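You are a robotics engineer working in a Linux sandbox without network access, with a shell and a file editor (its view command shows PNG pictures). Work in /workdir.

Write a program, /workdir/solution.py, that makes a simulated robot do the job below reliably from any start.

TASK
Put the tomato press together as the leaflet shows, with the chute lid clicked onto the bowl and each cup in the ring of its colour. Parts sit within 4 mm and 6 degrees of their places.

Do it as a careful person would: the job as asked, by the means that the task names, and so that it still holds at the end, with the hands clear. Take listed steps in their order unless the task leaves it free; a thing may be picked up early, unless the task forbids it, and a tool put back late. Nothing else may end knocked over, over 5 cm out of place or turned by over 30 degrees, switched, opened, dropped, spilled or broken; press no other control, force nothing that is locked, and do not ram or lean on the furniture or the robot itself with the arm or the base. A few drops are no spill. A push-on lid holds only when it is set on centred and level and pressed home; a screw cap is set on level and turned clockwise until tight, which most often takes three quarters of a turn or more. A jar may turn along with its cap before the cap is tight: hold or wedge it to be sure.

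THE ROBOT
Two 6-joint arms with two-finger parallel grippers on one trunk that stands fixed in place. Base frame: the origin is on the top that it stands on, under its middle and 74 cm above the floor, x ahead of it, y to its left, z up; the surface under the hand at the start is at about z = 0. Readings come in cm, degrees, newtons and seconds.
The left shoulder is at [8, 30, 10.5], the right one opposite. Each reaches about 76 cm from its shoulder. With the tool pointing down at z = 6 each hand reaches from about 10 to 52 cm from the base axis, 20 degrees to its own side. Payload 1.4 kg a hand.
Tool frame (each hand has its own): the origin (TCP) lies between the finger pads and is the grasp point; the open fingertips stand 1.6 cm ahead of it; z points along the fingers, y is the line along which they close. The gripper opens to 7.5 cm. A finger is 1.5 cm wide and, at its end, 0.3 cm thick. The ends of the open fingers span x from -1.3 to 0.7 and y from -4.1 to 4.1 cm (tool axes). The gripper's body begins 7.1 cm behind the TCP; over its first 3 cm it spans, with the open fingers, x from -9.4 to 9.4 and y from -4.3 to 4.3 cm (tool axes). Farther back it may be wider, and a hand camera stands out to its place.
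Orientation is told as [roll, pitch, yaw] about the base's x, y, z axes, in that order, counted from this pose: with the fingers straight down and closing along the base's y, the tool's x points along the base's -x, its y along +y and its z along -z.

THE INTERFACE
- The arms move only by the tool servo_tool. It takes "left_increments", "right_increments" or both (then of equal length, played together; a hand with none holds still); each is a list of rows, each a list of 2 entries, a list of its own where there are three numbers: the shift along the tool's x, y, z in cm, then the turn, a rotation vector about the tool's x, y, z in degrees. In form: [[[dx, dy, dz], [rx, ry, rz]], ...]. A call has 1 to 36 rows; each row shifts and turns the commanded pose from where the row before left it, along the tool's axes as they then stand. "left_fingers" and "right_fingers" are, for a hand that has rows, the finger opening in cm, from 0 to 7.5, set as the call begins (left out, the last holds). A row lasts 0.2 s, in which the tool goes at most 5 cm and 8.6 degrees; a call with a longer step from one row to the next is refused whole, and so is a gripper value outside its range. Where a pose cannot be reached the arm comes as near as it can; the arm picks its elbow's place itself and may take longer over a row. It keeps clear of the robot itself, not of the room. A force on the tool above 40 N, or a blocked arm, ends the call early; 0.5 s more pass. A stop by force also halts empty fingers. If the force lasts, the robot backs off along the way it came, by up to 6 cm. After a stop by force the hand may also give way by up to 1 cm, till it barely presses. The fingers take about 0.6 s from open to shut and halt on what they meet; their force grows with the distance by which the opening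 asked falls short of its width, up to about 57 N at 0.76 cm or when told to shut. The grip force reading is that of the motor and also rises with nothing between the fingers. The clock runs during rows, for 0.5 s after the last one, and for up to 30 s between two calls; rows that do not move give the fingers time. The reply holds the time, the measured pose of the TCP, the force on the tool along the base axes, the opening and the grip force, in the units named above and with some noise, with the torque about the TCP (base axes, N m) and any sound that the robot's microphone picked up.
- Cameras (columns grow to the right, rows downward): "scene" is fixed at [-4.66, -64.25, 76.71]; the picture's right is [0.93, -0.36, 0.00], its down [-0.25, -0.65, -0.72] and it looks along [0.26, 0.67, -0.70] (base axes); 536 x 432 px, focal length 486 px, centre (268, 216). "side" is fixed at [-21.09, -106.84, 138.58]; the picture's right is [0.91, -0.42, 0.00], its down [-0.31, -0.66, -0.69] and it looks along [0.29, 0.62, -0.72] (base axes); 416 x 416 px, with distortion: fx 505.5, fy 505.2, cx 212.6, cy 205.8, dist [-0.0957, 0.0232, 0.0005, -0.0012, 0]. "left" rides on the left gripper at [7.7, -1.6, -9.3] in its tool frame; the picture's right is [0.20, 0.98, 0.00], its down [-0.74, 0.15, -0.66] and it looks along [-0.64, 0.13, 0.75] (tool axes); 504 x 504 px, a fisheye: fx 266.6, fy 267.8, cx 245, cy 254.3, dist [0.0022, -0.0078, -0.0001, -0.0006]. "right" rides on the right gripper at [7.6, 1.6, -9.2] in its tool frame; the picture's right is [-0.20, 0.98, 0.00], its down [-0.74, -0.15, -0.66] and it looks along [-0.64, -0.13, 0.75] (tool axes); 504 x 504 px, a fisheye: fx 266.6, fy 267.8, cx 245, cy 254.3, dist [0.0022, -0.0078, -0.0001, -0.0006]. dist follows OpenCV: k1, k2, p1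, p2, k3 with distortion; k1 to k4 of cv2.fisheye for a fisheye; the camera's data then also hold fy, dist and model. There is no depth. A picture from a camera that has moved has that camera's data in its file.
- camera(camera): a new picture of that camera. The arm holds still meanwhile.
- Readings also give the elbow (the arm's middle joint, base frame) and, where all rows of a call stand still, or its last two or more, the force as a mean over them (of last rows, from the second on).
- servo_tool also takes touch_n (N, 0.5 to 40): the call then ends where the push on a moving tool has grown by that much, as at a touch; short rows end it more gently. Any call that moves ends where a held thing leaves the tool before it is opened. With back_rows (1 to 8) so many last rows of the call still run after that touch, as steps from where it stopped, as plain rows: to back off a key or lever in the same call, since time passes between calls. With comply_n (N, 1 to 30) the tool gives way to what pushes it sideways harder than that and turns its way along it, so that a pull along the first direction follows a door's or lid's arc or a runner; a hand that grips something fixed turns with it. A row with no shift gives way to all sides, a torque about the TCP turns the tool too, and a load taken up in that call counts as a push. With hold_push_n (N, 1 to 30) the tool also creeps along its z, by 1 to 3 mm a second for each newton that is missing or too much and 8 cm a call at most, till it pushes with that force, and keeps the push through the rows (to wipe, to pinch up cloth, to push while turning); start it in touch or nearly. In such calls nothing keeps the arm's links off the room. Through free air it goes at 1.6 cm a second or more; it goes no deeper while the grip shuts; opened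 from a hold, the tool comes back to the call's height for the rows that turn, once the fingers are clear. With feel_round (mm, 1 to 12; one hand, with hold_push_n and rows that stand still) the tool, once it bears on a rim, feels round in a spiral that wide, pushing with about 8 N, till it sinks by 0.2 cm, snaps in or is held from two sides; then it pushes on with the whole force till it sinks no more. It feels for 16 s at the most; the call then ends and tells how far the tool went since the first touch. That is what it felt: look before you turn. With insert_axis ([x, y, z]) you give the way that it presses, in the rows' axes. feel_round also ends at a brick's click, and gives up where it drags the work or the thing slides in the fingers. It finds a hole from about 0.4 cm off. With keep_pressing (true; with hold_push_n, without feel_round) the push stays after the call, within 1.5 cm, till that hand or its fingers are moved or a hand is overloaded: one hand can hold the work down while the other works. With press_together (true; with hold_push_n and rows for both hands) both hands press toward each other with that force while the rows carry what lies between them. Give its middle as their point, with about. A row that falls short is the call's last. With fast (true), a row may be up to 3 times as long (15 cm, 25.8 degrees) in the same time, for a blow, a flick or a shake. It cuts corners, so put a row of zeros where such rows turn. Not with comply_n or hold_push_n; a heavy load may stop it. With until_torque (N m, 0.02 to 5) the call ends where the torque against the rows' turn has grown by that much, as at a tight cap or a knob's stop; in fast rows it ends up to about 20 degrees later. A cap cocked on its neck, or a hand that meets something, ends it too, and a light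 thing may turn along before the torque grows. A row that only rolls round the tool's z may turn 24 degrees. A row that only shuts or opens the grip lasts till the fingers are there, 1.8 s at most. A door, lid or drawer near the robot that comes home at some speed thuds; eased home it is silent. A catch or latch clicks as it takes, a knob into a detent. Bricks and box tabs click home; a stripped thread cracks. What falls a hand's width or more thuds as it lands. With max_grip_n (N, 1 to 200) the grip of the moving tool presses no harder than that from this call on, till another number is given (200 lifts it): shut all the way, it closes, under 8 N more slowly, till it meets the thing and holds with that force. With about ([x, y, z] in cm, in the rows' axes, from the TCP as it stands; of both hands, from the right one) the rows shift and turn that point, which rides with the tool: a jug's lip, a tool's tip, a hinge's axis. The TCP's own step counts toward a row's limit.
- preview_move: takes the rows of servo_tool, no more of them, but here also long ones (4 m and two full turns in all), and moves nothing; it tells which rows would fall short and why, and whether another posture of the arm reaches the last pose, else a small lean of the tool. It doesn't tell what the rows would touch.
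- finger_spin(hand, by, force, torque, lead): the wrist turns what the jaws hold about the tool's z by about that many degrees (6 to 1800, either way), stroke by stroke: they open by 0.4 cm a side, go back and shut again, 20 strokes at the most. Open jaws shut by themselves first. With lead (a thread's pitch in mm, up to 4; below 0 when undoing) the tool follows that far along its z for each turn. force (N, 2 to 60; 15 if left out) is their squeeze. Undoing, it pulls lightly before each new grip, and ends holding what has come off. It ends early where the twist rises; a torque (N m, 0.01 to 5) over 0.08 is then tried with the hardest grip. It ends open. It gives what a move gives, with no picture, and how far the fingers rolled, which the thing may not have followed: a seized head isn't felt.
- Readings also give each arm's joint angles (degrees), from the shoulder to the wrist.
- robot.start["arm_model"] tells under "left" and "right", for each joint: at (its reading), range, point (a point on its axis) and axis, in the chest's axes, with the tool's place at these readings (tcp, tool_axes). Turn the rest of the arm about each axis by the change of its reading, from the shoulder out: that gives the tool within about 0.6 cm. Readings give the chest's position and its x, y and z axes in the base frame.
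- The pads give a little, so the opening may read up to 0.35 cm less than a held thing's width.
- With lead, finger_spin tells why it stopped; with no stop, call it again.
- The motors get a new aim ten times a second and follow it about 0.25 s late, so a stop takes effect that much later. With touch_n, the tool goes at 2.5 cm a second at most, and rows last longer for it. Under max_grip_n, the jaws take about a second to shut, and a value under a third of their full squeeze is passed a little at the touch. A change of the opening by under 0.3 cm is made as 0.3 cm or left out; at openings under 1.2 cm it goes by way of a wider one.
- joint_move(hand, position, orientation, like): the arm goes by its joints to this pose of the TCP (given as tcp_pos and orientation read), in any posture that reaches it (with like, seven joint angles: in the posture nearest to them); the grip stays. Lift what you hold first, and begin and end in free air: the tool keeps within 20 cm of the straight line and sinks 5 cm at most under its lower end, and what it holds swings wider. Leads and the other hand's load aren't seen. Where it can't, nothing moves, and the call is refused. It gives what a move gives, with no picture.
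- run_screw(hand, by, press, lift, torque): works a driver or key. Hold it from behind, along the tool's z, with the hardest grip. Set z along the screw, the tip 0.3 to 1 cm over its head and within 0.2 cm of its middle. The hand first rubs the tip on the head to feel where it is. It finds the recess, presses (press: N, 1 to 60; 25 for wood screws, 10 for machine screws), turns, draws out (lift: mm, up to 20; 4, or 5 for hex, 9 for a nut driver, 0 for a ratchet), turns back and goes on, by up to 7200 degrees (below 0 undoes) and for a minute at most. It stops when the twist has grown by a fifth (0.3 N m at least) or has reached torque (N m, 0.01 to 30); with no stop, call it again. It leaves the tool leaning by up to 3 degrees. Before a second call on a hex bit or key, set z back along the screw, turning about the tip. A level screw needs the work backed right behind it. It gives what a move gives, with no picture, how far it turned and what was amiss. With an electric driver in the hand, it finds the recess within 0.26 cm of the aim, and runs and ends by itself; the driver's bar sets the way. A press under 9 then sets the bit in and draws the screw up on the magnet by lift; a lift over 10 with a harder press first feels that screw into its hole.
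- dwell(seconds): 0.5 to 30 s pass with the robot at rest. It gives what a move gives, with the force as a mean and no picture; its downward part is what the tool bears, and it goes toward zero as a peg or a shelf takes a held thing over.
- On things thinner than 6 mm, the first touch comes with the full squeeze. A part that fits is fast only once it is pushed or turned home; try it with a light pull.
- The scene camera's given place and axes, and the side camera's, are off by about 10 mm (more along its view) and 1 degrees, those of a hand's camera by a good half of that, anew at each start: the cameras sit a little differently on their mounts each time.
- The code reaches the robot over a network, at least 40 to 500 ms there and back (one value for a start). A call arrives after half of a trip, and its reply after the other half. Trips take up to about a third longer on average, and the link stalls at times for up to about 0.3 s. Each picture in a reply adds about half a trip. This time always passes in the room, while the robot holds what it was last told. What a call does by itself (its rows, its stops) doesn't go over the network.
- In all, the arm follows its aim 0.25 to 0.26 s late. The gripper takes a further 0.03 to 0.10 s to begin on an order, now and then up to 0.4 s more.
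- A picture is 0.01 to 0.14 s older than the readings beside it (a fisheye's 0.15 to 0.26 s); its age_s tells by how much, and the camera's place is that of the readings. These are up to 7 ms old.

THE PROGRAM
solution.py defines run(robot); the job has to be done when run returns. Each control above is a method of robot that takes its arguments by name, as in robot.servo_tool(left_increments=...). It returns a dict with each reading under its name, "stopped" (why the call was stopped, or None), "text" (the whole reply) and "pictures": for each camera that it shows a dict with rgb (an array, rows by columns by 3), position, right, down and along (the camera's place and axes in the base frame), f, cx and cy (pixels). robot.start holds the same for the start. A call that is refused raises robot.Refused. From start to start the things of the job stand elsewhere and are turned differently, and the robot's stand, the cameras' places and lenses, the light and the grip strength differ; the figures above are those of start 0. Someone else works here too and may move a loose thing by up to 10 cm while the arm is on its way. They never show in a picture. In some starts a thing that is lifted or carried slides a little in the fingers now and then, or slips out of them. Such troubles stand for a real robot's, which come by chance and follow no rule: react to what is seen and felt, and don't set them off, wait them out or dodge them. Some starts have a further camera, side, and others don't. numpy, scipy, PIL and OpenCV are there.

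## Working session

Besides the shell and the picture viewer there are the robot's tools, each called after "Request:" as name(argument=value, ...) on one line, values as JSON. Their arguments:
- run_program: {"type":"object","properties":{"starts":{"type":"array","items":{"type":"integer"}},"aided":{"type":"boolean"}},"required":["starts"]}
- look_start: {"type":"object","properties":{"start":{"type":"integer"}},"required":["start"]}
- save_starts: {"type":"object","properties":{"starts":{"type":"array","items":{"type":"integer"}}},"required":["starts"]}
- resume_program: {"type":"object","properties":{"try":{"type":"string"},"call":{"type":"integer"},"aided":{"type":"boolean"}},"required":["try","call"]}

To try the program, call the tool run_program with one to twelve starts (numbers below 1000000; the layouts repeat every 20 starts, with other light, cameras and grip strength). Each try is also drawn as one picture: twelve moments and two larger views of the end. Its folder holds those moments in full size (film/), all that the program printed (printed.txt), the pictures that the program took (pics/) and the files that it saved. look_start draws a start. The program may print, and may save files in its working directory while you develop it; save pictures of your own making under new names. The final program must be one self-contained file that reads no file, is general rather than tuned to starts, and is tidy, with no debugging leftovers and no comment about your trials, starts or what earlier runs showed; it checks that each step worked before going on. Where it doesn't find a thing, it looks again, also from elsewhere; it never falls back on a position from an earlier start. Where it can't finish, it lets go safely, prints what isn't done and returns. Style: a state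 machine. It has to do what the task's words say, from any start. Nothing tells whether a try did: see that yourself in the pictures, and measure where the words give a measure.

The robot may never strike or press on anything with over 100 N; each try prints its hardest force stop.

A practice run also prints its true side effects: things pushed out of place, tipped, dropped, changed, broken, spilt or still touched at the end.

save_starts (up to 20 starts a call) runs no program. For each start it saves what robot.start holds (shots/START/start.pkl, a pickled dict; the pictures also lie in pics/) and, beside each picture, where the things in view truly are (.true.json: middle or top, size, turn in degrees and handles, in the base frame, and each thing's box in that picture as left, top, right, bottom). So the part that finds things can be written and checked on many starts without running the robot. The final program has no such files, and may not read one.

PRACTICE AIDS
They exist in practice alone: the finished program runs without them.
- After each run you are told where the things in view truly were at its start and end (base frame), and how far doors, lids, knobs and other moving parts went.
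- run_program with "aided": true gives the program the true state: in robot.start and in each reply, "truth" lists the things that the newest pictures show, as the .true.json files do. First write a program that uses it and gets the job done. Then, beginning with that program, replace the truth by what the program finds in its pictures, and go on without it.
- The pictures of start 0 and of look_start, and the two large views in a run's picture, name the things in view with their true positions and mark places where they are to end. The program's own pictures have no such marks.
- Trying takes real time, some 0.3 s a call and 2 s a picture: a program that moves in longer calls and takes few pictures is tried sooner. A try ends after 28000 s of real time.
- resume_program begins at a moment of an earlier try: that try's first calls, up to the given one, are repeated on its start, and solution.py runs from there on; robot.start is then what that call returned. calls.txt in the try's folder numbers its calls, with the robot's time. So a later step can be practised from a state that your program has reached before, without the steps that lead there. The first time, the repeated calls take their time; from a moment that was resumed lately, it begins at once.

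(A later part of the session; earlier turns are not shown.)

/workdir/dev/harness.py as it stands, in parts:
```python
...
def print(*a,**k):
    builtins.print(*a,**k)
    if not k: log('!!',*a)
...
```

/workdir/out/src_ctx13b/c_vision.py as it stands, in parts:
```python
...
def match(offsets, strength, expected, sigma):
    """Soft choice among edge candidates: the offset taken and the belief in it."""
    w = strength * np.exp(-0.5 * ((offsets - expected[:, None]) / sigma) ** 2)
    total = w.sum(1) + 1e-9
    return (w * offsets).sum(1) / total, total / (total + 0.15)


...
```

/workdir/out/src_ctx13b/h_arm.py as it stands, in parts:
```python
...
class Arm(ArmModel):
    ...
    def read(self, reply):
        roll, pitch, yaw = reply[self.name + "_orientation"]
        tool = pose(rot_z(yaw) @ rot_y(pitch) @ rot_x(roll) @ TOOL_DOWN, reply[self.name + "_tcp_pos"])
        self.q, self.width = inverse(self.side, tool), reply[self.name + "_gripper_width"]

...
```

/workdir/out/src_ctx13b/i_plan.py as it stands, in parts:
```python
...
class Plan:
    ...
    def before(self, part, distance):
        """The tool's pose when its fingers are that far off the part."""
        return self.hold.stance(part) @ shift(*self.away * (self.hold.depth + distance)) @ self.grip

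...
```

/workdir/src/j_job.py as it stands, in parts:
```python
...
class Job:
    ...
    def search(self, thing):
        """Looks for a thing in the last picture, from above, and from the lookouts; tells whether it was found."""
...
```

```bash
cd /workdir; cat runs/050_start128/log.txt | grep -v "^ *$" | grep -n "!!\|cage\|bowl" | head -80; ls runs/050_start128 | head -100
```

```text
80:  look10#55 l True green cup 0.71/148 d0.06 a0.1; red cup 0.82/67 d0.16 a0.4; base 0.84/297 d0.12 a0.9; cage 0.75/318 d0.16 a0.3
85:  look11#57 l True green cup 0.71/148 d0.04 a0.1; red cup 0.83/80 d0.03 a0.1; base 0.84/298 d0.07 a0.4; cage 0.74/285 d0.07 a0.1
94:  look12#62 l True green cup 0.78/129 d0.32 a0.4; red cup 0.81/84 d0.10 a0.1; base 0.80/327 d0.11 a0.3; cage 0.77/301 d0.08 a0.1
97:choose #62 bowl 542s
99:reach #62 bowl 549s
101:  look13#64 l True bowl 0.83/280 d0.16 a0.4; cage 0.68/285 d0.13 a0.2
103:grasp #64 bowl 567s
105:  look14#66 l True bowl 0.82/260 d0.16 a0.3; cage 0.66/226 d0.07 a0.2
111:  look15#72 l True bowl 0.76/230 d0.27 a0.5; cage 0.69/104 d0.10 a0.2
113:carry #72 bowl 590s
115:  look16#74 l True bowl 0.72/233 d0.02 a0.1; base 0.82/87 d0.13 a0.2
118:enter #74 bowl 607s
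121:  look17#77 l True bowl 0.73/232 d0.01 a0.0; base 0.83/94 d0.05 a0.4; cage 0.75/201 d0.08 a0.1
124:lower #78 bowl 624s
127:release #80 bowl 629s
130:check #82 bowl 634s
131:  look18#83 l True bowl 0.80/253 d0.20 a0.3; base 0.75/122 d0.18 a0.2; cage 0.74/185 d0.06 a0.1
133:tick_off #83 bowl 638s
138:  look19#85 l True seal 0.86/108 d0.42 a0.3; green cup 0.78/68 d0.20 a0.7; cage 0.66/317 d0.23 a0.2; pusher 0.71/122 d0.23 a0.4
142:  look20#87 l True seal 0.86/110 d0.18 a0.1; green cup 0.58/63 d0.21 a0.2; cage 0.60/230 d0.13 a0.4; pusher 0.76/129 d0.10 a0.3
148:  look21#93 l True seal 0.72/97 d0.23 a3.8; green cup 0.55/69 d0.14 a0.3; cage 0.65/283 d0.12 a0.3; pusher 0.73/129 d0.18 a0.2
152:  look22#95 l True seal 0.69/95 d0.12 a0.5; green cup 0.63/20 d0.28 a0.2; red cup 0.68/83 d0.23 a0.5; base 0.77/192 d0.18 a0.3; bowl 0.72/277 d0.09 a0.3
159:  look23#99 l False seal 0.26/67 d0.19 a1.2 MISS; green cup 0.81/28 d0.22 a0.1; red cup 0.70/107 d0.25 a0.4; base 0.82/194 d0.10 a0.2; bowl 0.72/235 d0.07 a0.2
162:!! seal: it left the fingers over its seat
167:  look24#102 l True seal 0.73/42 d0.09 a0.9; green cup 0.83/24 d0.02 a0.0; red cup 0.69/92 d0.13 a0.3; base 0.79/207 d0.10 a0.3; bowl 0.73/270 d0.04 a0.1
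170:choose #102 cage 745s
172:reach #102 cage 755s
174:  look25#104 l True cage 0.78/434 d0.25 a0.3; base 0.91/16 d0.12 a0.0; sieve 0.75/55 d0.08 a0.1; pusher 0.90/19 d0.05 a0.0
176:grasp #104 cage 774s
178:  look26#106 l True cage 0.77/464 d0.07 a0.1; sieve 0.80/51 d0.08 a0.1; pusher 0.85/27 d0.03 a0.1
184:  look27#112 l True cage 0.72/488 d0.35 a0.3; sieve 0.81/52 d0.04 a0.1; pusher 0.83/31 d0.05 a0.2
186:carry #112 cage 804s
188:  look28#114 l True cage 0.66/487 d0.36 a2.8; base 0.84/59 d0.14 a0.1; bowl 0.72/158 d0.05 a0.3; seal 0.74/43 d0.10 a0.2
191:enter #114 cage 825s
193:  look29#116 l True cage 0.69/487 d0.19 a1.4; base 0.79/91 d0.12 a0.0; bowl 0.75/155 d0.07 a0.1; seal 0.76/26 d0.04 a0.3
196:lower #117 cage 841s
199:release #119 cage 850s
202:check #121 cage 854s
203:  look30#122 l True cage 0.80/355 d0.17 a0.1; red cup 0.51/15 d0.02 a0.0; base 0.80/120 d0.10 a0.1; bowl 0.73/160 d0.05 a0.2; seal 0.70/44 d0.05 a0.1
205:!! cage: it doesn't sit right
206:choose #122 cage 858s
208:reach #122 cage 863s
210:  look31#124 l True cage 0.77/338 d0.10 a0.0; green cup 0.61/26 d0.13 a0.1; red cup 0.72/81 d0.11 a0.2; base 0.80/157 d0.08 a0.1; bowl 0.68/193 d0.09 a0.3; seal 0.66/17 d0.02 a0.1
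213:grasp #124 cage 886s
215:  look32#126 l True cage 0.76/310 d0.04 a0.1; green cup 0.68/31 d0.12 a0.1; red cup 0.71/89 d0.04 a0.2; base 0.80/163 d0.01 a0.1; bowl 0.69/198 d0.02 a0.1
221:  look33#131 l False cage 0.42/470 d0.07 a1.3 MISS; red cup 0.69/73 d0.19 a0.1; base 0.56/128 d0.08 a0.2; bowl 0.25/201 d0.04 a0.6 MISS; seal 0.14/31 d0.04 a0.2 MISS; bowl 0.25/201 d0.04 a0.6 MISS; seal 0.14/31 d0.04 a0.2 MISS
223:carry #131 cage 944s
225:  look34#133 l False cage 0.41/469 d0.19 a2.1 MISS; base 0.57/86 d0.15 a0.1; bowl 0.20/201 d0.14 a0.1 MISS; seal 0.16/31 d0.03 a0.1 MISS; bowl 0.20/201 d0.14 a0.1 MISS; seal 0.16/31 d0.03 a0.1 MISS
228:enter #133 cage 975s
230:  look35#135 l False cage 0.41/469 d0.20 a2.2 MISS; green cup 0.71/15 d0.14 a0.1; base 0.57/103 d0.08 a0.0; bowl 0.19/173 d0.19 a0.2 MISS; bowl 0.19/173 d0.19 a0.2 MISS
234:lower #137 cage 1019s
237:release #139 cage 1035s
240:check #141 cage 1039s
241:  look36#142 l True cage 0.76/325 d0.31 a0.5; base 0.74/103 d0.20 a0.2; bowl 0.73/161 d0.18 a0.2; seal 0.64/28 d0.11 a0.3
243:tick_off #142 cage 1049s
262:  look40#154 l True sieve 0.73/196 d0.07 a0.4; red cup 0.62/16 d0.04 a0.0; base 0.78/87 d0.10 a0.1; bowl 0.71/165 d0.06 a0.2; cage 0.75/213 d0.06 a0.2; seal 0.59/48 d0.04 a0.2
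268:  look41#157 l True sieve 0.71/150 d0.04 a0.2; red cup 0.71/47 d0.12 a0.1; base 0.86/71 d0.11 a0.2; bowl 0.65/186 d0.05 a0.2; cage 0.72/144 d0.05 a0.0
277:  look42#162 l True sieve 0.77/169 d0.10 a0.7; red cup 0.54/21 d0.16 a0.2; base 0.81/84 d0.06 a0.0; bowl 0.74/172 d0.06 a0.3; cage 0.74/134 d0.05 a0.1
293:!! auger: the arm was stopped: stopped in row 6 (left hand): the held thing left the tool; the commanded pose is now the measured one
301:!! auger: it isn't in the fingers
321:  look50#186 l True auger 0.68/164 d0.05 a0.3; red cup 0.61/20 d0.12 a0.1; base 0.77/75 d0.03 a0.3; bowl 0.77/167 d0.03 a0.0; sieve 0.76/140 d0.05 a0.1; cage 0.79/133 d0.03 a0.1
326:  look51#188 l True auger 0.65/132 d0.03 a0.1; red cup 0.58/28 d0.01 a0.0; base 0.81/64 d0.11 a0.2; bowl 0.77/174 d0.05 a0.2; sieve 0.77/154 d0.05 a0.1; cage 0.80/132 d0.04 a0.1
336:  look52#194 l True auger 0.68/92 d0.10 a0.8; red cup 0.56/23 d0.02 a0.0; base 0.80/67 d0.09 a0.2; bowl 0.76/173 d0.06 a0.1; sieve 0.77/174 d0.01 a0.1; cage 0.80/130 d0.02 a0.1
358:!! lid: the arm was stopped: stopped in row 10 (left hand): the held thing left the tool; the commanded pose is now the measured one
367:!! lid: it isn't in the fingers
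371:  look58#213 l True lid 0.52/89 d2.79 a0.3; green cup 0.70/81 d0.26 a0.2; red cup 0.74/71 d0.11 a0.2; base 0.77/232 d0.05 a0.1; bowl 0.61/117 d0.02 a0.2; funnel 0.62/30 d0.10 a0.1; sieve 0.55/50 d0.09 a0.2; cage 0.65/49 d0.01 a0.1; auger 0.56/18 d0.03 a0.1; green tray 0.68/141 d0.78 a0.3; white tray 0.66/158 d0.52 a0.9
390:  look62#224 l True lid 0.75/247 d0.03 a0.2; bowl 0.78/63 d0.16 a0.3; sieve 0.68/65 d0.03 a0.1; cage 0.71/100 d0.02 a0.0
396:  look63#227 l True lid 0.78/249 d0.01 a0.1; base 0.77/30 d0.16 a0.3; bowl 0.75/67 d0.06 a0.2
431:  look68#247 l True funnel 0.66/240 d0.02 a0.1; bowl 0.53/70 d0.22 a0.2; lid 0.68/204 d0.11 a0.2
436:  look69#249 l True funnel 0.66/240 d0.01 a0.1; bowl 0.54/76 d0.13 a0.0; lid 0.64/196 d0.03 a0.3
450:  look70#259 l True funnel 0.75/231 d0.18 a0.3; bowl 0.54/75 d0.09 a0.1; lid 0.62/164 d0.06 a0.3
493:  look77#283 l None green cup 0.69/81 d0.08 a0.1; red cup 0.75/71 d0.10 a0.1; base 0.77/229 d0.06 a0.1; bowl 0.50/76 d0.04 a0.2; funnel 0.78/63 d0.06 a0.3; lid 0.68/83 d0.08 a0.2; green tray 0.61/199 d0.94 a0.3; white tray 0.61/151 d0.41 a0.8
495:!! The press is put together.
calls.txt
film
film.png
lags.jsonl
log.txt
look001.jpg
look002.jpg
look003.jpg
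look004.jpg
look005.jpg
look006.jpg
look007.jpg
look008.jpg
look009.jpg
look010.jpg
look011.jpg
look012.jpg
look013.jpg
look014.jpg
look015.jpg
look016.jpg
look017.jpg
look018.jpg
look019.jpg
look020.jpg
look021.jpg
look022.jpg
look023.jpg
look024.jpg
look025.jpg
look026.jpg
look027.jpg
look028.jpg
look029.jpg
look030.jpg
look031.jpg
look032.jpg
look033.jpg
look034.jpg
look035.jpg
look036.jpg
look037.jpg
look038.jpg
look039.jpg
look040.jpg
look041.jpg
look042.jpg
look043.jpg
look044.jpg
look045.jpg
look046.jpg
look047.jpg
look048.jpg
look049.jpg
look050.jpg
look051.jpg
look052.jpg
look053.jpg
look054.jpg
look055.jpg
look056.jpg
look057.jpg
look058.jpg
look059.jpg
look060.jpg
look061.jpg
look062.jpg
look063.jpg
look064.jpg
look065.jpg
look066.jpg
look067.jpg
look068.jpg
look069.jpg
look070.jpg
look071.jpg
look072.jpg
look073.jpg
look074.jpg
look075.jpg
look076.jpg
look077.jpg
pics
printed.txt
solution.py
state000_rise.pkl
state004_survey.pkl
state006_survey.pkl
state008_survey.pkl
state010_survey.pkl
state013_survey.pkl
state015_survey.pkl
state017_begin.pkl
state017_choose.pkl
state017_reach.pkl
state017_survey.pkl
state020_grasp.pkl
state028_carry.pkl
state030_enter.pkl
state036_lower.pkl
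```

```bash
cd /workdir; sed -n 184,243p runs/050_start128/log.txt; cat src/g_scene.py
```

```text
  look27#112 l True cage 0.72/488 d0.35 a0.3; sieve 0.81/52 d0.04 a0.1; pusher 0.83/31 d0.05 a0.2
     inhand 0.29 -0.09 0.07 -0.10 0.07 -2.98 | off seat -21.61 0.95 -7.81 tilt 0.4 yaw -68.2
carry #112 cage 804s
    move#113 l n28 err 0.06 -0.11 0.06 dq 0.4 F [0.2, -0.2, 2.2] w 0.25
  look28#114 l True cage 0.66/487 d0.36 a2.8; base 0.84/59 d0.14 a0.1; bowl 0.72/158 d0.05 a0.3; seal 0.74/43 d0.10 a0.2
     inhand 0.12 -0.14 0.02 -0.64 1.47 -3.09 | off seat 0.09 0.17 8.07 tilt 1.8 yaw -120.2
  plan left tilt 30 drop 1.1 cost 8.1
enter #114 cage 825s
    move#115 l n3 err 0.05 0.07 0.04 dq 0.2 F [-0.4, -0.9, 1.3] w 0.25
  look29#116 l True cage 0.69/487 d0.19 a1.4; base 0.79/91 d0.12 a0.0; bowl 0.75/155 d0.07 a0.1; seal 0.76/26 d0.04 a0.3
     inhand 0.06 -0.16 -0.01 -0.86 1.95 -3.12 | off seat 0.08 0.10 6.57 tilt 0.8 yaw -120.0
    move#117 l n2 err 0.01 0.03 -0.03 dq 0.3 F [-1.1, -0.2, 1.1] w 0.25
lower #117 cage 841s
    move#118 l n6 err -0.02 -0.12 0.12 dq 0.4 F [5.0, -1.0, 4.1] w 0.25 push 0
    move#119 l n10 err -0.02 -0.01 0.16 dq 0.5 F [4.2, -0.7, 3.1] w 0.25 push 0
release #119 cage 850s
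    fingers 1.20 -> 1.25 0.1
    move#121 l n6 err 0.01 0.08 -0.05 dq 0.2 F [-4.5, 0.9, -5.8] w 1.25 push 0.0
check #121 cage 854s
  look30#122 l True cage 0.80/355 d0.17 a0.1; red cup 0.51/15 d0.02 a0.0; base 0.80/120 d0.10 a0.1; bowl 0.73/160 d0.05 a0.2; seal 0.70/44 d0.05 a0.1
     off seat 0.02 -0.09 0.03 tilt 0.2 yaw -126.2
!! cage: it doesn't sit right
choose #122 cage 858s
  plan left tilt 30 drop 1.1 cost 14.6
reach #122 cage 863s
    move#123 l n16 err -0.14 0.20 0.03 dq 0.4 F [4.3, -0.3, 3.1] w 2.25
  look31#124 l True cage 0.77/338 d0.10 a0.0; green cup 0.61/26 d0.13 a0.1; red cup 0.72/81 d0.11 a0.2; base 0.80/157 d0.08 a0.1; bowl 0.68/193 d0.09 a0.3; seal 0.66/17 d0.02 a0.1
     off seat -0.01 -0.12 0.03 tilt 0.0 yaw -125.2
  plan left tilt 30 drop 1.1 cost 14.7
grasp #124 cage 886s
    move#125 l n4 err 0.04 -0.01 -0.02 dq 0.3 F [3.8, 0.3, 2.8] w 2.25
  look32#126 l True cage 0.76/310 d0.04 a0.1; green cup 0.68/31 d0.12 a0.1; red cup 0.71/89 d0.04 a0.2; base 0.80/163 d0.01 a0.1; bowl 0.69/198 d0.02 a0.1
     off seat -0.03 -0.12 0.03 tilt 0.1 yaw -125.0
    move#127 l n2 err 0.07 0.06 0.02 dq 0.1 F [4.0, -1.6, 3.6] w 2.25
    move#128 l n4 err -0.00 -0.00 -0.01 dq 0.1 F [4.3, -0.6, 2.6] w 2.25 push 0.0
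    fingers 0.00 -> 0.6 55.2
    move#130 l n15 err -0.21 0.22 -0.38 dq 0.8 F [-4.9, -0.3, -7.8] w 0.57 push 0.0
  look33#131 l False cage 0.42/470 d0.07 a1.3 MISS; red cup 0.69/73 d0.19 a0.1; base 0.56/128 d0.08 a0.2; bowl 0.25/201 d0.04 a0.6 MISS; seal 0.14/31 d0.04 a0.2 MISS; bowl 0.25/201 d0.04 a0.6 MISS; seal 0.14/31 d0.04 a0.2 MISS
     inhand -0.13 -0.27 0.04 -0.61 -0.03 0.13 | off seat -0.07 -0.50 7.60 tilt 1.0 yaw -125.4
carry #131 cage 944s
    move#132 l n21 err -0.09 0.05 -0.35 dq 0.7 F [-2.3, 3.8, -5.0] w 0.57
  look34#133 l False cage 0.41/469 d0.19 a2.1 MISS; base 0.57/86 d0.15 a0.1; bowl 0.20/201 d0.14 a0.1 MISS; seal 0.16/31 d0.03 a0.1 MISS; bowl 0.20/201 d0.14 a0.1 MISS; seal 0.16/31 d0.03 a0.1 MISS
     inhand -0.13 -0.27 0.04 -0.61 -0.03 0.13 | off seat -0.08 -0.33 7.65 tilt 1.3 yaw -60.2
  plan left tilt 30 drop 0.0 cost 14.7
enter #133 cage 975s
    move#134 l n3 err -0.29 -0.02 -0.28 dq 0.7 F [4.4, -2.1, 2.7] w 0.57
  look35#135 l False cage 0.41/469 d0.20 a2.2 MISS; green cup 0.71/15 d0.14 a0.1; base 0.57/103 d0.08 a0.0; bowl 0.19/173 d0.19 a0.2 MISS; bowl 0.19/173 d0.19 a0.2 MISS
     inhand -0.13 -0.27 0.04 -0.61 -0.03 0.13 | off seat -0.02 -0.39 6.29 tilt 1.0 yaw -60.3
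    move#136 l n2 err -0.02 0.04 -0.10 dq 0.5 F [3.8, -3.6, 2.7] w 0.57
    move#137 l n2 err -0.09 -0.02 -0.03 dq 0.3 F [3.2, -1.8, 2.1] w 0.57
lower #137 cage 1019s
    move#138 l n6 err 0.08 0.04 -0.07 dq 0.2 F [4.1, -3.6, 2.6] w 0.57 push 0
    move#139 l n13 err -0.11 -0.06 0.11 dq 0.3 F [5.8, -2.0, 1.4] w 0.6 push 0
release #139 cage 1035s
    fingers 1.20 -> 1.2 0.0
    move#141 l n7 err 0.25 0.02 0.32 dq 1.0 F [-3.8, 2.7, -4.8] w 1.2 push 0.0
check #141 cage 1039s
  look36#142 l True cage 0.76/325 d0.31 a0.5; base 0.74/103 d0.20 a0.2; bowl 0.73/161 d0.18 a0.2; seal 0.64/28 d0.11 a0.3
     off seat -0.02 0.01 -0.05 tilt 0.4 yaw -59.1
tick_off #142 cage 1049s
# ---------------------------------------------------------------- finding and following the things

#        name: shape, order, colour (mean and spread of brightness, red over green, yellow over blue)
LOOKS = {
    "green cup": (cup_shape, 0, ((3.8, -0.6, 0.28), (0.5, 0.2, 0.12))),
    "red cup": (cup_shape, 0, ((3.7, 1.2, 0.72), (0.6, 0.35, 0.25))),
    "base": (base_shape, 1, ((4.6, 0.03, 0.14), (0.5, 0.05, 0.05))),
    "bowl": (bowl_shape, 1, ((4.4, -0.07, -0.035), (0.3, 0.04, 0.04))),
    "funnel": (funnel_shape, 0, ((4.1, 0.95, 0.57), (0.4, 0.27, 0.18))),
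    "lid": (lid_shape, 0, ((4.7, -0.045, -0.025), (0.3, 0.04, 0.04))),
    "sieve": (sieve_shape, 0, ((4.25, -0.04, 0.01), (0.45, 0.06, 0.05))),
    "cage": (cage_shape, 6, ((4.75, 0.03, 0.13), (0.35, 0.05, 0.04))),
    "pusher": (pusher_shape, 0, ((3.5, -0.03, -0.01), (0.3, 0.07, 0.05))),
    "auger": (auger_shape, 2, ((3.85, 0.3, 0.43), (0.35, 0.09, 0.16))),
    "seal": (seal_shape, 0, ((3.8, -0.47, -0.67), (0.65, 0.16, 0.2))),
    "green tray": (tray_shape, 2, ((4.4, -0.18, 0.045), (0.3, 0.04, 0.04))),
    "white tray": (tray_shape, 2, ((4.9, 0.04, 0.06), (0.35, 0.04, 0.04))),
}
TABLE = np.stack(np.meshgrid(np.arange(-4, 60, 0.6), np.arange(-85, 85, 0.6)), -1).reshape(-1, 2)
MAST = [Lathe([(0, 0), (5.2, 0), (5.2, 5), (0, 5)], drawn=False),
        Lathe([(0, 0), (3, 0), (3, 90), (0, 90)], pose(rot_y(-12), (0, 0, 4)), drawn=False)]
STANDING = sigmas(0.7, 0.7, 0.2, 0.15, 0.15, 5)
FALLEN = sigmas(0.7, 0.7, 0.6, 7, 7, 7)
NUDGED = sigmas(1.2, 1.2, 0.05, 0.1, 0.1, 8)
SLID = sigmas(0.5, 0.5, 0.6, 7, 7, 7)
GOOD_FIT, FAIR_FIT, NO_FIT, LEAST_EDGES = 0.6, 0.5, 0.3, 14
GOOD_COLOUR, FAINT_COLOUR = 0.55, 0.3
FOUND_AT = {"auger": FAIR_FIT}  # its flights hardly show against its core


def visible(view, points, blockers):
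    """Those of the points, in the camera's axes, that the picture shows."""
    points = points[view.usable[view.index(view.project(points))] > 0]
    for solids, at in blockers:
        points = points[first_hit(solids, at, np.zeros(3), points) > 1]
    return points


def colour_share(view, thing, M, blockers):
    """How well the colour goes with the thing where it would show at pose M, and what share of it would."""
    step = len(thing.points) // 200 + 1
    points, normals = apply(M, thing.points[::step]), thing.normals[::step] @ M[:3, :3].T
    points = (points + 0.05 * normals)[(unit(-points) * normals).sum(1) > 0.2]
    points = points[first_hit(thing.shape, M, np.zeros(3), points) > 1]
    shown = visible(view, points, blockers)
    likeness = view.likeness(thing.colour)[view.index(view.project(shown))]
    return likeness.sum() / max(len(shown), 1), len(shown) / max(len(points), 1)


def tumbled(view, camera, thing):
    """Poses, each with its spread, in which a flat ring may lie at the largest patches of its colour."""
    mask = view.likeness(thing.colour) > 0.4
    patches = cv2.connectedComponents(cv2.dilate(mask.astype(np.uint8), np.ones((9, 9))))[1] * mask
    sizes = np.bincount(patches[mask], minlength=1)
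    for label in np.argsort(-sizes)[:min((sizes > 80).sum(), 2)]:
        rays = view.rays(cv2.convexHull(np.argwhere(patches == label)[:, ::-1])[:, 0]) @ camera[:3, :3].T
        apart = cdist(rays, rays)
        ray = unit(rays[list(np.unravel_index(apart.argmax(), apart.shape))].sum(0))
        far = min(2 * thing.radius / apart.max(), (camera[2, 3] - thing.middle[2]) / max(-ray[2], 0.01))
        spread = sigmas(0.3, 0.3, 0.3, 11, 11, 11) + np.pad(np.outer(ray, ray) * (0.06 * far) ** 2, (0, 3))
        for tilt in range(0, 181, 30):
            for bearing in np.linspace(0, 360, int(10 * math.sin(math.radians(tilt))) + 1, endpoint=False):
                R = rot_z(bearing) @ rot_y(tilt)
                yield pose(R, camera[:3, 3] + far * ray - R @ thing.middle), thing.about_middle(spread, R)


class Hunt:
    """A search of the whole table, in one picture, for a thing that stands upright on it."""

    def __init__(self, view, camera, thing, blockers):
        self.view, self.thing, self.eye, self.to_camera = view, thing, camera[:3, 3], inv(camera)
        self.rng, self.outlines = np.random.default_rng(0), {}
        self.free = view.usable.copy()
        for solid in blockers[0][0]:
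            corners = view.project(apply(blockers[0][1], solid.points))
            cv2.fillConvexPoly(self.free, cv2.convexHull(corners.astype(np.int32)), 0)
        self.likeness = view.likeness(thing.colour) * self.free

    def bearing(self, places):
        return np.degrees(np.arctan2(self.eye[1] - places[:, 1], self.eye[0] - places[:, 0]))

    def pixels(self, places, points):
        """Where these points of the thing would show, for each of its places (x, y, turn)."""
        M = spin(2, places[:, 2])
        M[:, :2, 3], M[:, 2, 3] = places[:, :2], self.thing.stands_at
        M = (self.to_camera @ M).astype(np.float32)
        return self.view.project(points.astype(np.float32) @ M[:, :3, :3].swapaxes(1, 2) + M[:, None, :3, 3])

    def colour(self, places, count):
        points = self.thing.points[np.linspace(0, len(self.thing.points) - 1, count).astype(int)]
        at = self.view.index(self.pixels(places, points))
        return self.likeness[at].sum(1) / np.maximum(self.free[at].sum(1), 0.5 * count)

    def outline(self, far, bearing):
        """Edge points, and points just beyond them, as they show from that far and that side."""
        if (far, bearing) not in self.outlines:
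            eye = rot_z(bearing) @ [far, 0, self.eye[2]]
            p, t, n, there, _ = all_edges(self.thing.shape, eye)
            k = np.flatnonzero(there)
            k = k[::len(k) // 250 + 1]
            k = k[first_hit(self.thing.shape, np.eye(4), eye, p[k] + 0.04 * n[k] - eye) > 1]
            k = k[np.linspace(0, len(k) - 1, 70).astype(int)]
            self.outlines[far, bearing] = np.stack([p[k], p[k] + 0.05 * t[k]])
        return self.outlines[far, bearing]

    def edges(self, places, level):
        far = 8 * np.rint(norm(places[:, :2] - self.eye[:2], axis=1) / 8) + 0.1
        bearing = 30 * np.rint((self.bearing(places) - places[:, 2]) % (360 / (self.thing.order or 360)) / 30)
        keys, which = np.unique(np.c_[far, bearing], axis=0, return_inverse=True)
        value = np.zeros(len(places))
        for k, key in enumerate(keys):
            at, beyond = (self.pixels(places[which == k], p) for p in self.outline(*key))
            index = self.view.index(at)
            seen = self.view.edge_maps()[level][(bin_of((beyond - at)[..., ::-1] * [-1, 1]), *index)]
            value[which == k] = (seen * self.free[index]).sum(1) / np.maximum(self.free[index].sum(1), 45)
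        return value * BLURS[level]

    def turned(self, places):
        """The places with their turns brought into one period; a round thing faces the eye."""
        order, bearing = self.thing.order, self.bearing(places)
        places[:, 2] = bearing - ((bearing - places[:, 2]) % (360 / order) if order else 0)
        return places

    def quartered(self, places):
        """The places, each turned about the thing's middle by some quarter turns, which may leave it much alike."""
        turns = 90 * self.rng.integers(0, 4, len(places))
        swings = spin(2, places[:, 2]) - spin(2, places[:, 2] + turns)
        return places + np.c_[swings[:, :2, :3] @ self.thing.middle, turns]

    def best_places(self, allowed, count):
        places = self.turned(np.c_[allowed, self.rng.uniform(0, 360, len(allowed))])
        places = np.repeat(places[self.colour(places, 12) > 0.25], 8 if self.thing.order == 1 else 1, 0)
        places[:, 2] = self.rng.uniform(0, 360, len(places))
        places = self.turned(places[self.rng.permutation(len(places))[:4000]])
        lever = np.array([1, 1, math.radians(self.thing.radius) if self.thing.order else 0])
        for level, step in ((0, 0.1 * self.thing.radius), (0, 0.05 * self.thing.radius), (1, 0.2), (1, 0)):
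            if not len(places):
                return []
            value = self.edges(places, level) + 0.5 * self.colour(places, 40)
            order, kept = np.argsort(-value)[:500], []
            while len(order) and len(kept) < (24 if step > 0.2 else 8 if step else count):
                kept.append(places[order[0]])
                order = order[norm((places[order] - kept[-1]) * lever, axis=1) > max(2 * step, 1.0)]
            places = np.array(kept)
            if step:
                more = self.quartered(np.repeat(places, 100 if self.thing.order else 50, 0))
                places = self.turned(np.r_[places, more + self.rng.normal(size=more.shape) * step / (lever + 1e-9)])
        return [pose(rot_z(a), (x, y, self.thing.stands_at)) for x, y, a in places]


class Scene:
    """All that the hands' cameras have told of the things."""

    def __init__(self, belief):
        self.belief = belief
        self.things = {name: Thing(name, shape(), colour, order) for name, (shape, order, colour) in LOOKS.items()}
        self.base, self.red_side = self.things["base"], 0.0

    def known(self):
        return [thing for thing in self.things.values() if thing.pose is not None]

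    def put(self, thing, holder, world, spread):
        """The thing now rides with this holder, at that pose within that covariance."""
        thing.holder, thing.pose = holder, world if holder is None else inv(holder.world) @ world
        thing.solids, thing.astray = thing.shape, False
        self.belief.reset(thing, spread)

    def loose(self, thing):
        """Whether it stands free on the table or in a ring, so that someone may move it."""
        return thing.name not in TRAYS and (thing.holder is None or thing.holder is self.base and thing.pose[2, 3] < 2)

    def carries(self, arm):
        return any(thing.holder is arm for thing in self.known())

    def astray(self):
        return [thing for thing in self.things.values() if thing.astray and self.loose(thing)]

    def doubt(self, thing, spread):
        self.belief.fade(self.belief.rows[thing], 1.0, spread)

    def blockers(self, arm, thing):
        to_camera = inv(arm.camera)
        return [(finger_shape(round(arm.width, 1)), inv(arm.mount))] + [
            (other.solids, to_camera @ other.world) for other in self.known() if other is not thing]

    @staticmethod
    def sight(arm, world):
        """A pose in the camera's axes, and the terms of the error that the arm adds to it."""
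        M = inv(arm.camera) @ world
        return M, [(member, -J) for member, J in arm.terms(world)] + arm.mount_terms(M)

    def colour_shows(self, arm, view, thing, M, least=GOOD_COLOUR):
        return colour_share(view, thing, M, self.blockers(arm, thing))[0] > least

    def fit_fingers(self, arm, view):
        M = inv(arm.mount)
        terms = arm.mount_terms(M)
        fit = locate(view, finger_shape(round(arm.width, 2)), M, self.belief.spread(terms), tries=5)
        if fit.score > GOOD_FIT:
            self.belief.learn(terms, M, fit)

    def follow(self, arm, view, thing, unsure=False):
        """Fits a known thing to a picture: True if it is there, False if not, None if the picture can't tell.

        If unsure, the thing may have moved a little since it was last seen."""
        (M, terms), blockers = self.sight(arm, thing.world), self.blockers(arm, thing)
        terms += thing.terms(thing.world)
        spread = self.belief.spread(terms) + FIT_FLOOR
        turns = (-24, -16, -8, 8, 16, 24) if thing.features and spread[5, 5] > 7 ** 2 else ()
        fit = locate(view, thing.solids, M, spread, blockers, turns=turns)
        if unsure and fit.score < 0.7:
            doubt = SLID if thing.holder else thing.about_middle(NUDGED, thing.world[:3, :3])
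            doubt = doubt + SLID * (thing.holder is None and tilt_of(thing.world) > 4)
            moved = locate(view, thing.solids, M, spread + doubt, blockers, tries=5)
            if moved.score > max(fit.score + 0.08, FAIR_FIT) and moved.count > LEAST_EDGES:
                self.doubt(thing, doubt)
                fit = moved
        depth = np.r_[unit(inv(M)[:3, 3]), 0, 0, 0] * (0 if thing.solids is thing.shape else 0.3)
        return self.accept(arm, view, thing, fit, thing.floor + np.outer(depth, depth))

    def accept(self, arm, view, thing, fit, floor):
        """Takes a fit in if it is good enough; edges alone aren't, for a thing that is astray."""
        if fit.count < LEAST_EDGES:
            return None
        if fit.score < FAIR_FIT or thing.astray and not self.colour_shows(arm, view, thing, fit.pose):
            thing.astray |= fit.count > 2 * LEAST_EDGES and (fit.score < NO_FIT or thing is self.base)
            return False
        thing.astray = False
        M, terms = self.sight(arm, thing.world)
        self.belief.learn(terms + thing.terms(thing.world), M, fit, floor)
        if thing is self.base:
            self.read_rings(arm, view)
        else:
            self.find_turn(arm, view, thing)
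        return True

    def guesses(self, arm, view, thing, within, fallen):
        """Poses that a thing may have, each with its spread, its head start, and the turns to be tried as well."""
        if thing.flat and (fallen or thing.pose is not None):
            return [(world, spread, 0, ()) for world, spread in tumbled(view, arm.camera, thing)]
        places = self.open_places(thing, 0.5 if fallen else 0.8)
        if within < np.inf:
            places = places[norm(places - thing.world[:2, 3], axis=1) < within]
        standing = STANDING * (1 if thing.small else np.diag([1, 1, 0.01, 1, 1, 1]))
        upright = Hunt(view, arm.camera, thing, self.blockers(arm, thing)).best_places(places, 3)
        guesses = [(world, standing, 0.04, ()) for world in upright]
        if fallen and thing.small:
            guesses += [(world, thing.about_middle(FALLEN, world[:3, :3]), 0, ()) for world in upright]
            for tilt in thing.lying_tilts():
                rest = thing.resting(rot_y(tilt))
                lying = Thing(thing.name, transformed(thing.shape, rest), thing.colour, 1)
                turns = np.arange(0, 360 / thing.order, 15)[1:] if thing.features else ()
                for world in Hunt(view, arm.camera, lying, self.blockers(arm, thing)).best_places(places, 2):
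                    guesses.append((world @ rest, thing.about_middle(FALLEN, rest[:3, :3]), 0, turns))
        return guesses

    def find(self, arm, view, thing, within=np.inf, fallen=False):
        """Looks for a thing all over the table, or that near its last place; tells whether it was found.

        One that may have fallen is also sought aslant, and on its side."""
        best, stands = (0, None), (thing.pose, thing.holder)
        for world, spread, bonus, turns in self.guesses(arm, view, thing, within, fallen):
            thing.pose, thing.holder = world, None
            (M, terms), blockers = self.sight(arm, world), self.blockers(arm, thing)
            fit = locate(view, thing.shape, M, self.belief.spread(terms) + spread, blockers,
                         swarm=600 if bonus or thing.flat else 2500, turns=turns)
            colour, share = colour_share(view, thing, fit.pose, blockers)
            enough = (fit.score - NO_FIT) * fit.count > (9 if share > 0.6 or thing.flat and fallen else 55)
            if enough and fit.score > FOUND_AT.get(thing.name, GOOD_FIT) and colour > GOOD_COLOUR:
                best = max(best, (fit.score + 0.3 * colour + bonus, (fit, world, spread)), key=lambda pair: pair[0])
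        thing.pose, thing.holder = stands
        if best[1] is None:
            return False
        fit, world, spread = best[1]
        self.put(thing, None, world, spread)
        thing.turn_proof = 0
        return self.accept(arm, view, thing, fit, thing.floor + sigmas(0, 0, 0, 0, 0, 5))

    def open_places(self, thing, apart):
        """The places on the table that are apart from the other things by this share of both feet."""
        places = TABLE[norm(TABLE, axis=1) > 4 + thing.foot]
        for other in self.known():
            if other is not thing and other.holder is None and (other.name in TRAYS) == (thing.name in TRAYS):
                away = norm(places - apply(other.pose, other.middle)[:2], axis=1)
                places = places[away > apart * (thing.foot + other.foot)]
        return places

    def find_turn(self, arm, view, thing):
        """Tries every turn of a nearly round thing about its axis, unless an earlier picture has settled it."""
        if not thing.features or thing.turn_proof > 6 or thing.holder is not None:
            return
        M = inv(arm.camera) @ thing.world
        blockers = self.blockers(arm, thing) + [(thing.body, M)]
        turns, merits = np.arange(0, 360 / thing.order, 3), []
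        for turn in turns:
            o = Outline(view, thing.features, M @ pose(rot_z(turn)), blockers)
            merits.append((view.agreement(o.pixels, o.normals, 1.5) - 0.35) @ o.weight if len(o.ids) else 0)
        merits, best = np.array(merits), turns[np.argmax(merits)]
        proof = merits.max() - merits[np.abs(wrap((turns - best) * thing.order)) > 25].max()
        if proof > thing.turn_proof:
            thing.turn_proof = proof
            self.belief.turn(thing, wrap(best * thing.order) / thing.order, 3)

    def read_rings(self, arm, view):
        """Gathers on which side of the base the red ring lies: it is the redder one."""
        circle = Lathe.revolve([[3.7, 0.05]], np.linspace(0, 2 * np.pi, 40))
        for side in (-1, 1):
            points = apply(inv(arm.camera) @ self.base.world, circle + RING * [side, 1, 1])
            points = visible(view, points, self.blockers(arm, None))
            self.red_side += side * view.tints[view.index(view.project(points))][:, 1].sum()
```

```bash
cd /workdir; cat src/h_arm.py; sed -n 150,258p src/b_shapes.py
```

```text
# ---------------------------------------------------------------- moving an arm

ROWS_A_CALL = 36
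WIDE_OPEN = 7.5
OUT_OF_REACH = "out of reach"
HELD_BACK = 4  # degrees that no joint falls short by in free air
STIFFNESS = np.array([140.0, 140, 140, 20, 20, 20])  # N cm a degree
# Degrees by which each joint lags: always, by friction, by the hand's weight, by the friction under that weight.
LAG = np.array([[0, 0.36, 0, 0], [0, 0.1, -0.1, 0.85], [0, 0.3, -0.1, 0.5],
                [0.1, 0.66, -1.5, 0.75], [0, 0.58, -1.5, 0.75], [0, 0.52, 0, 0]])


class Stopped(Exception):
    """A move that should have gone through free air did not."""


def camera_pose(picture):
    u, _, vt = np.linalg.svd(np.array([picture[k] for k in ("right", "down", "along")]).T)
    return pose(u @ vt, picture["position"])


class Arm(ArmModel):
    """An arm whose soft joints are led by as much as their friction and their load hold them back."""

    def __init__(self, robot, name, belief):
        super().__init__(name, belief)
        self.robot = robot
        self.read(robot.start)
        self.aim = forward(self.side, self.q)
        self.drawn_mount = inv(self.aim) @ camera_pose(robot.start["pictures"][name])
        self.lag, self.lag_spread = LAG.copy(), np.tile(sigmas(0.4, 0.1, 0.2, 0.1), (6, 1, 1))
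        self.weight, self.weight_at, self.heard = 0.0, np.zeros(3), ""

    def read(self, reply):
        roll, pitch, yaw = reply[self.name + "_orientation"]
        tool = pose(rot_z(yaw) @ rot_y(pitch) @ rot_x(roll) @ TOOL_DOWN, reply[self.name + "_tcp_pos"])
        self.q, self.width = inverse(self.side, tool), reply[self.name + "_gripper_width"]

    def look(self):
        picture = self.robot.camera(camera=self.name)["pictures"][self.name]
        self.q = inverse(self.side, camera_pose(picture) @ inv(self.drawn_mount))
        self.loosen()
        return View(picture)

    def command(self, tools, fingers=None):
        """Sends the aim through these poses, a row or more for each; tells why it stopped, if it did."""
        rows = []
        for tool in tools:
            whole = gap(self.aim, tool)
            count = int(max(norm(whole[:3]) / 4.8, norm(whole[3:]) / 8.3)) + 1
            for left in range(count, 0, -1):
                step = gap(self.aim, blend(self.aim, tool, 1 / left)).round(6)
                rows.append([step[:3].tolist(), step[3:].tolist()])
                self.aim = nudge(self.aim, step)
        options = {} if fingers is None else {self.name + "_fingers": float(min(fingers, WIDE_OPEN))}
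        for k in range(0, len(rows), ROWS_A_CALL):
            reply = self.robot.servo_tool(**{self.name + "_increments": rows[k:k + ROWS_A_CALL]}, **options)
            self.read(reply)
            self.heard += reply["text"].partition("heard:")[2].partition("\n")[0]
            if reply["stopped"] or OUT_OF_REACH in reply["text"]:
                self.aim = forward(self.side, self.q)
                self.doubt_lag(0.5)
                return reply["stopped"] or OUT_OF_REACH
        return None

    def doubt_lag(self, by):
        self.lag_spread[:, 0, 0] += by ** 2

    def follow(self, postures, free=True, push=0.0, fingers=None):
        """Takes the joints through these readings, a row each, while it pushes down with that force.

        In free air it learns how they lag."""
        postures = np.array(postures)
        steps, senses = np.diff(np.vstack([self.q, postures]), axis=0), [np.zeros(6)]
        for step in steps:
            senses.append(np.clip(senses[-1] + step / 0.12, -1, 1))
        sense, pull = np.array(senses[1:]), weight_pull(self.side, postures) / 30
        causes = np.stack([np.ones_like(pull), sense, pull, sense * np.abs(pull)], -1)
        load = (push - self.weight) * weight_pull(self.side, postures, self.weight_at) / STIFFNESS
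        aims = np.clip(postures + (causes * self.lag).sum(-1) + load, LOW - 1.5, HIGH + 1.5)
        stopped = self.command(forward(self.side, np.r_[aims, aims[-1:]]), fingers)
        if stopped:
            raise Stopped(stopped)
        if free:
            self.doubt_lag(0.05 + 0.004 * np.abs(steps.sum(0)).max())
            self.learn_lag(causes[-1], postures[-1] - self.q, 0.2 + 0.08 * np.abs(steps).max())

    def learn_lag(self, causes, short, noise):
        for k in np.flatnonzero(np.abs(causes[:, 1]) == 1):
            h, P = causes[k], self.lag_spread[k]
            gain = P @ h / (h @ P @ h + noise ** 2)
            self.lag[k] += gain * np.clip(short[k], -1, 1)
            self.lag_spread[k] = P - np.outer(gain, h @ P)

    def travel(self, way, speed=3.0, fingers=None):
        """Goes by the joints through some postures, easing from one to the next."""
        postures, start = [], self.q
        for goal in way:
            s = np.linspace(0, 1, int(1.5 * way_length(self.side, start, goal) / speed) + 3)[1:, None]
            postures += list(start + (goal - start) * s * s * (3 - 2 * s))
            start = goal
        self.follow(postures, fingers=fingers)
        if np.abs(self.q - way[-1]).max() > 2.5:
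            self.align_aim(way[-1])

    def align_aim(self, q):
        """Sets the aim anew, at a posture close by."""
        tool = forward(self.side, q)
        angles = Rotation.from_matrix(tool[:3, :3] @ TOOL_DOWN).as_euler("xyz", degrees=True)
        try:
            self.read(self.robot.joint_move(hand=self.name, position=tool[:3, 3].tolist(),
                                            orientation=angles.tolist(), like=np.insert(q, 2, 0).tolist()))
        except self.robot.Refused as refusal:
            raise Stopped(str(refusal)) from refusal
        self.aim, self.lag[:, 0] = tool, LAG[:, 0]
        self.doubt_lag(0.2)

    def glide(self, *goals, speed=0.6, free=True, push=0.0):
        """Takes the tool along straight lines through poses that it is truly to have."""
        tools = [self.world]
        for goal in goals:
            start, way = tools[-1], gap(tools[-1], goal)
            count = int(max(norm(way[:3]), norm(way[3:]) / 3) / speed) + (2 if len(goals) == 1 else 1)
            tools += [blend(start, goal, k / count) for k in range(1, count + 1)]
        postures = self.posture_for(np.array(tools[1:]))
        self.follow(postures, free, push)
        if free and np.abs(self.q - postures[-1]).max() > HELD_BACK:
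            raise Stopped("something is in its way")

    def settle(self, goal, point, within, tries=8):
        """Glides to a pose, and again until a point that rides with the tool is about that close to its place."""
        last = np.inf
        for k in range(tries):
            off = apply(self.world, point) - apply(goal, point)
            if norm(off * [1, 1, 0.3]) < within * 1.08 ** k and norm(gap(self.world, goal)[3:]) < 1.2:
                return
            if k > 1 and norm(off) > max(0.8 * last, 0.65):
                raise Stopped("something is in its way")
            last = norm(off)
            self.glide(goal)

    def set_fingers(self, opening):
        """If the tool is said to fall short meanwhile, the aim has taken on the tool's turn but kept its place."""
        place = self.aim[:3, 3]
        stopped = self.command([self.aim], opening)
        if stopped == OUT_OF_REACH:
            self.aim = pose(self.aim[:3, :3], place)
        elif stopped:
            self.command([self.aim], opening)
        self.doubt_lag(0.2)


def way_length(side, a, b):
    """About how far the hand goes between two postures, with its turn counted in."""
    tools = forward(side, np.linspace(a, b, 4))
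    return max(norm(np.diff(tools[:, :3, 3], axis=0), axis=1).sum(),
               norm(rotvec(inv(tools[0]) @ tools[-1])) / 1.7, np.abs(a - b).max() / 2)
class Rib:
    """A round bar with flat ends, along a line of closely set points."""

    def __init__(self, line, radius):
        self.frame, self.drawn = np.eye(4), True
        self.line, self.radius, self.along = line, radius, unit(np.gradient(line, axis=0))
        self.middle = line.mean(0)
        self.reach = norm(line - self.middle, axis=1).max() + radius
        circle = Lathe.revolve([[1, 0]], np.linspace(0, 2 * np.pi, 12, endpoint=False))
        self.end_faces = np.repeat([-self.along[0], self.along[-1]], len(circle), 0)
        self.end_sides = np.concatenate([circle @ turn_onto(UP, a).T for a in self.along[[0, -1]]])
        self.end_points = np.repeat(line[[0, -1]], len(circle), 0) + radius * self.end_sides

    def edges(self, eye):
        side, there = unit(np.cross(self.along, eye - self.line)), np.ones(len(self.line), bool)
        out = [(self.line + self.radius * normals, self.along, normals, there, there) for normals in (side, -side)]
        f0, f1 = ((n * (eye - self.end_points)).sum(1) > 0 for n in (self.end_sides, self.end_faces))
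        out.append((self.end_points, np.cross(self.end_faces, self.end_sides), unit(self.end_sides + self.end_faces),
                    f0 | f1, f0 != f1))
        return [np.concatenate(x) for x in zip(*out)]

    def hit(self, eye, d):
        centres = self.line[1:-1] - eye
        dd, dc = (d * d).sum(1)[:, None], d @ centres.T
        disc = dc * dc - dd * ((centres ** 2).sum(1) - self.radius ** 2)
        return np.where(disc > 0, (dc - np.sqrt(np.abs(disc))) / dd, np.inf).min(1)

    def distance(self, points):
        return norm(points[:, None] - self.line[::2], axis=2).min(1) - self.radius

    def skin(self, step):
        line = self.line[::max(1, int(step / EDGE_STEP))]
        normals = unit(line * [1, 1, 0])
        return line + self.radius * normals, normals


def helix(profile, first, last, count=56):
    """Points that wind up an (r, z) profile from one angle to another."""
    radii, heights = np.transpose(profile)
    z, t = np.linspace(heights[0], heights[-1], count), np.radians(np.linspace(first, last, count))
    r = np.interp(z, heights, radii)
    return np.c_[r * np.cos(t), r * np.sin(t), z]


def disc(radius, frame):
    """A circle drawn on a level face."""
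    return Lathe([(0, 0), (radius, 0), (radius, 0.01), (0, 0.01)], frame, soft=(1,))


def box(x, y, z, frame=None, drawn=True):
    corners = [(a, b, c) for a in x for b in y for c in z]
    return Hull(corners if frame is None else apply(frame, corners), drawn)


def prism(corners, z):
    return Hull([(x, y, h) for x, y in corners for h in z])


def rounded(x, y, radius, steps):
    """The corners of a rectangle of these half sizes whose own corners are rounded."""
    return [(sx * (x - radius) + radius * math.cos(a), sy * (y - radius) + radius * math.sin(a))
            for k, (sx, sy) in enumerate([(1, 1), (-1, 1), (-1, -1), (1, -1)])
            for a in np.radians(np.linspace(90 * k, 90 * k + 90, steps + 1))]


def transformed(solids, M):
    copies = [copy.copy(solid) for solid in solids]
    for solid in copies:
        solid.frame = M @ solid.frame
    return copies


def distance_to(solids, M, points, far):
    """How far the points lie outside the solids that stand at pose M, up to far."""
    best = np.full(len(points), far, float)
    for solid in solids:
        local = apply(inv(M @ solid.frame), points)
        near = ((local - solid.middle) ** 2).sum(1) < (solid.reach + far) ** 2
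        if near.any():
            best[near] = np.minimum(best[near], solid.distance(local[near]))
    return best


def skin_of(solids, step):
    skins = [(solid.frame, *solid.skin(step)) for solid in solids]
    return (np.concatenate([apply(F, p) for F, p, _ in skins]),
            np.concatenate([n @ F[:3, :3].T for F, _, n in skins]))


def first_hit(solids, M, eye, d):
    """Least t at which rays eye + t d meet the solids that stand at pose M."""
    best = np.full(len(d), np.inf)
    for solid in solids:
        F = inv(M @ solid.frame)
        e, v = apply(F, eye), d @ F[:3, :3].T
        near = norm(np.cross(solid.middle - e, v), axis=1) < solid.reach * norm(v, axis=1)
        if near.any():
            best[near] = np.minimum(best[near], solid.hit(e, v[near]))
    return best


def all_edges(solids, eye):
    out = []
    for solid in solids:
        if solid.drawn:
            F = solid.frame
            p, t, n, there, outline = solid.edges(apply(inv(F), eye))
            out.append((apply(F, p), t @ F[:3, :3].T, n @ F[:3, :3].T, there, outline))
    return [np.concatenate(x) for x in zip(*out)]
```

```bash
cd /workdir; cat > dev/t60.py <<'E'
import glob,re
out=[]
for f in sorted(glob.glob('/workdir/runs/0[3-5]*/log.txt')):
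    L=open(f).read().split('\n'); drop=None; before=None
    for i,l in enumerate(L):
        m=re.search(r'plan \w+ tilt (\d+) drop ([\d.]+)',l)
        if m: drop=m.groups()
        m=re.search(r'inhand (.*) \| off seat .* yaw (\S+)',l)
        if m: before=m.groups()
        if re.match(r'check #\d+ cage \d',l):
            for k in range(1,4):
                m=re.search(r'off seat (.*) tilt (\S+) yaw (\S+)',L[i+k])
                if m:
                    y=(float(m.group(3))+30)%60-30; b=(float(before[1])+30)%60-30
                    out.append(y); print(f.split('/')[3],drop,f'before {b:.1f} after {y:.1f}',m.group(1)); break
import numpy as np; print(len(out),np.std(out),np.percentile(np.abs(out),[50,80,90,95,100]))
E
python dev/t60.py
```

```text
037_start69 ('30', '0.0') before -0.1 after 1.7 0.08 -0.03 0.01
042_start70 ('30', '1.1') before 0.1 after 0.0 -0.04 0.02 0.02
042_start71 ('30', '1.1') before -0.1 after 0.0 0.04 0.08 0.06
042_start72 ('30', '1.1') before -0.2 after -0.6 -0.01 -0.08 0.02
042_start73 ('30', '1.1') before 0.3 after 0.2 0.04 -0.12 0.02
042_start74 ('30', '1.1') before -0.1 after -0.3 0.08 -0.03 0.04
042_start75 ('30', '1.1') before 0.2 after 0.3 0.02 0.08 0.03
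042_start76 ('30', '1.1') before 0.2 after 0.2 -0.06 0.04 0.01
042_start77 ('30', '1.1') before 0.1 after -0.4 0.09 0.04 0.06
042_start78 ('30', '1.1') before 0.0 after 0.0 0.04 0.03 0.01
042_start80 ('30', '1.1') before 0.0 after 1.5 0.03 0.06 0.07
042_start89 ('30', '1.1') before 0.2 after -0.1 0.00 0.01 0.01
044_start81 ('30', '1.1') before 0.1 after 0.2 0.06 0.04 0.06
044_start82 ('30', '1.1') before 0.0 after 0.1 0.02 0.11 0.05
044_start83 ('30', '1.1') before -0.1 after -2.6 -0.02 0.02 0.02
044_start84 ('30', '1.1') before -0.2 after -0.5 0.01 0.02 0.06
044_start85 ('20', '1.1') before 0.3 after -5.2 -0.00 0.02 0.03
044_start86 ('30', '1.1') before 0.1 after 0.5 0.10 0.03 0.06
044_start87 ('30', '1.1') before -0.1 after -0.2 0.05 -0.01 0.05
044_start88 ('30', '1.1') before 0.1 after -0.2 0.02 0.05 0.06
044_start90 ('30', '1.1') before 0.2 after 0.0 -0.01 0.01 0.02
044_start91 ('30', '1.1') before 0.1 after -0.1 0.07 0.00 0.06
044_start92 ('30', '1.1') before 0.1 after 0.1 -0.05 0.12 0.03
044_start93 ('30', '1.1') before -0.2 after 0.8 -0.04 0.02 -0.00
046_start119 ('30', '1.1') before 0.0 after -0.2 0.12 0.02 0.03
047_start120 ('30', '1.1') before 0.1 after 0.0 0.08 0.02 0.08
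047_start121 ('30', '1.1') before -0.2 after -0.9 0.03 0.03 0.04
047_start123 ('30', '1.1') before 0.0 after 0.0 -0.14 0.07 0.05
047_start125 ('20', '1.1') before 0.0 after 0.0 0.07 0.07 0.04
047_start139 ('30', '1.1') before 0.5 after 0.6 -0.03 0.03 0.04
047_start159 ('30', '1.1') before -0.1 after 0.1 -0.02 -0.03 0.06
047_start94 ('30', '1.1') before 0.0 after 0.1 0.07 0.07 0.00
047_start95 ('30', '1.1') before -0.2 after -0.1 0.02 0.08 0.02
047_start96 ('30', '1.1') before 0.0 after 0.0 0.07 0.02 0.03
047_start98 ('30', '1.1') before 0.1 after 0.0 0.02 0.03 0.04
047_start99 ('30', '1.1') before 0.0 after 0.9 0.01 -0.09 0.06
050_start122 ('30', '1.1') before -0.1 after 0.1 -0.03 -0.04 0.06
050_start124 ('30', '1.1') before 0.0 after -0.3 -0.04 -0.07 0.05
050_start126 ('30', '1.1') before 0.1 after -0.6 0.11 -0.00 0.05
050_start127 ('30', '1.1') before 0.2 after 0.0 0.04 0.04 0.03
050_start128 ('30', '1.1') before 0.0 after -6.2 0.02 -0.09 0.03
050_start128 ('30', '0.0') before -0.3 after 0.9 -0.02 0.01 -0.05
050_start129 ('30', '1.1') before 0.0 after -0.6 0.07 -0.05 0.01
050_start130 ('30', '1.1') before -0.2 after -0.3 0.03 0.06 0.01
050_start131 ('30', '1.1') before -0.1 after -0.4 0.10 0.08 0.05
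050_start132 ('30', '1.1') before -0.1 after -0.3 0.02 0.03 0.00
050_start133 ('30', '1.1') before 0.2 after -0.1 -0.01 0.03 0.01
050_start134 ('30', '1.1') before 0.1 after -0.4 0.11 -0.00 0.00
050_start140 ('30', '1.1') before 0.2 after 1.0 0.05 0.03 0.05
49 1.2939741160128688 [0.2  0.68 1.1  2.24 6.2 ]
```

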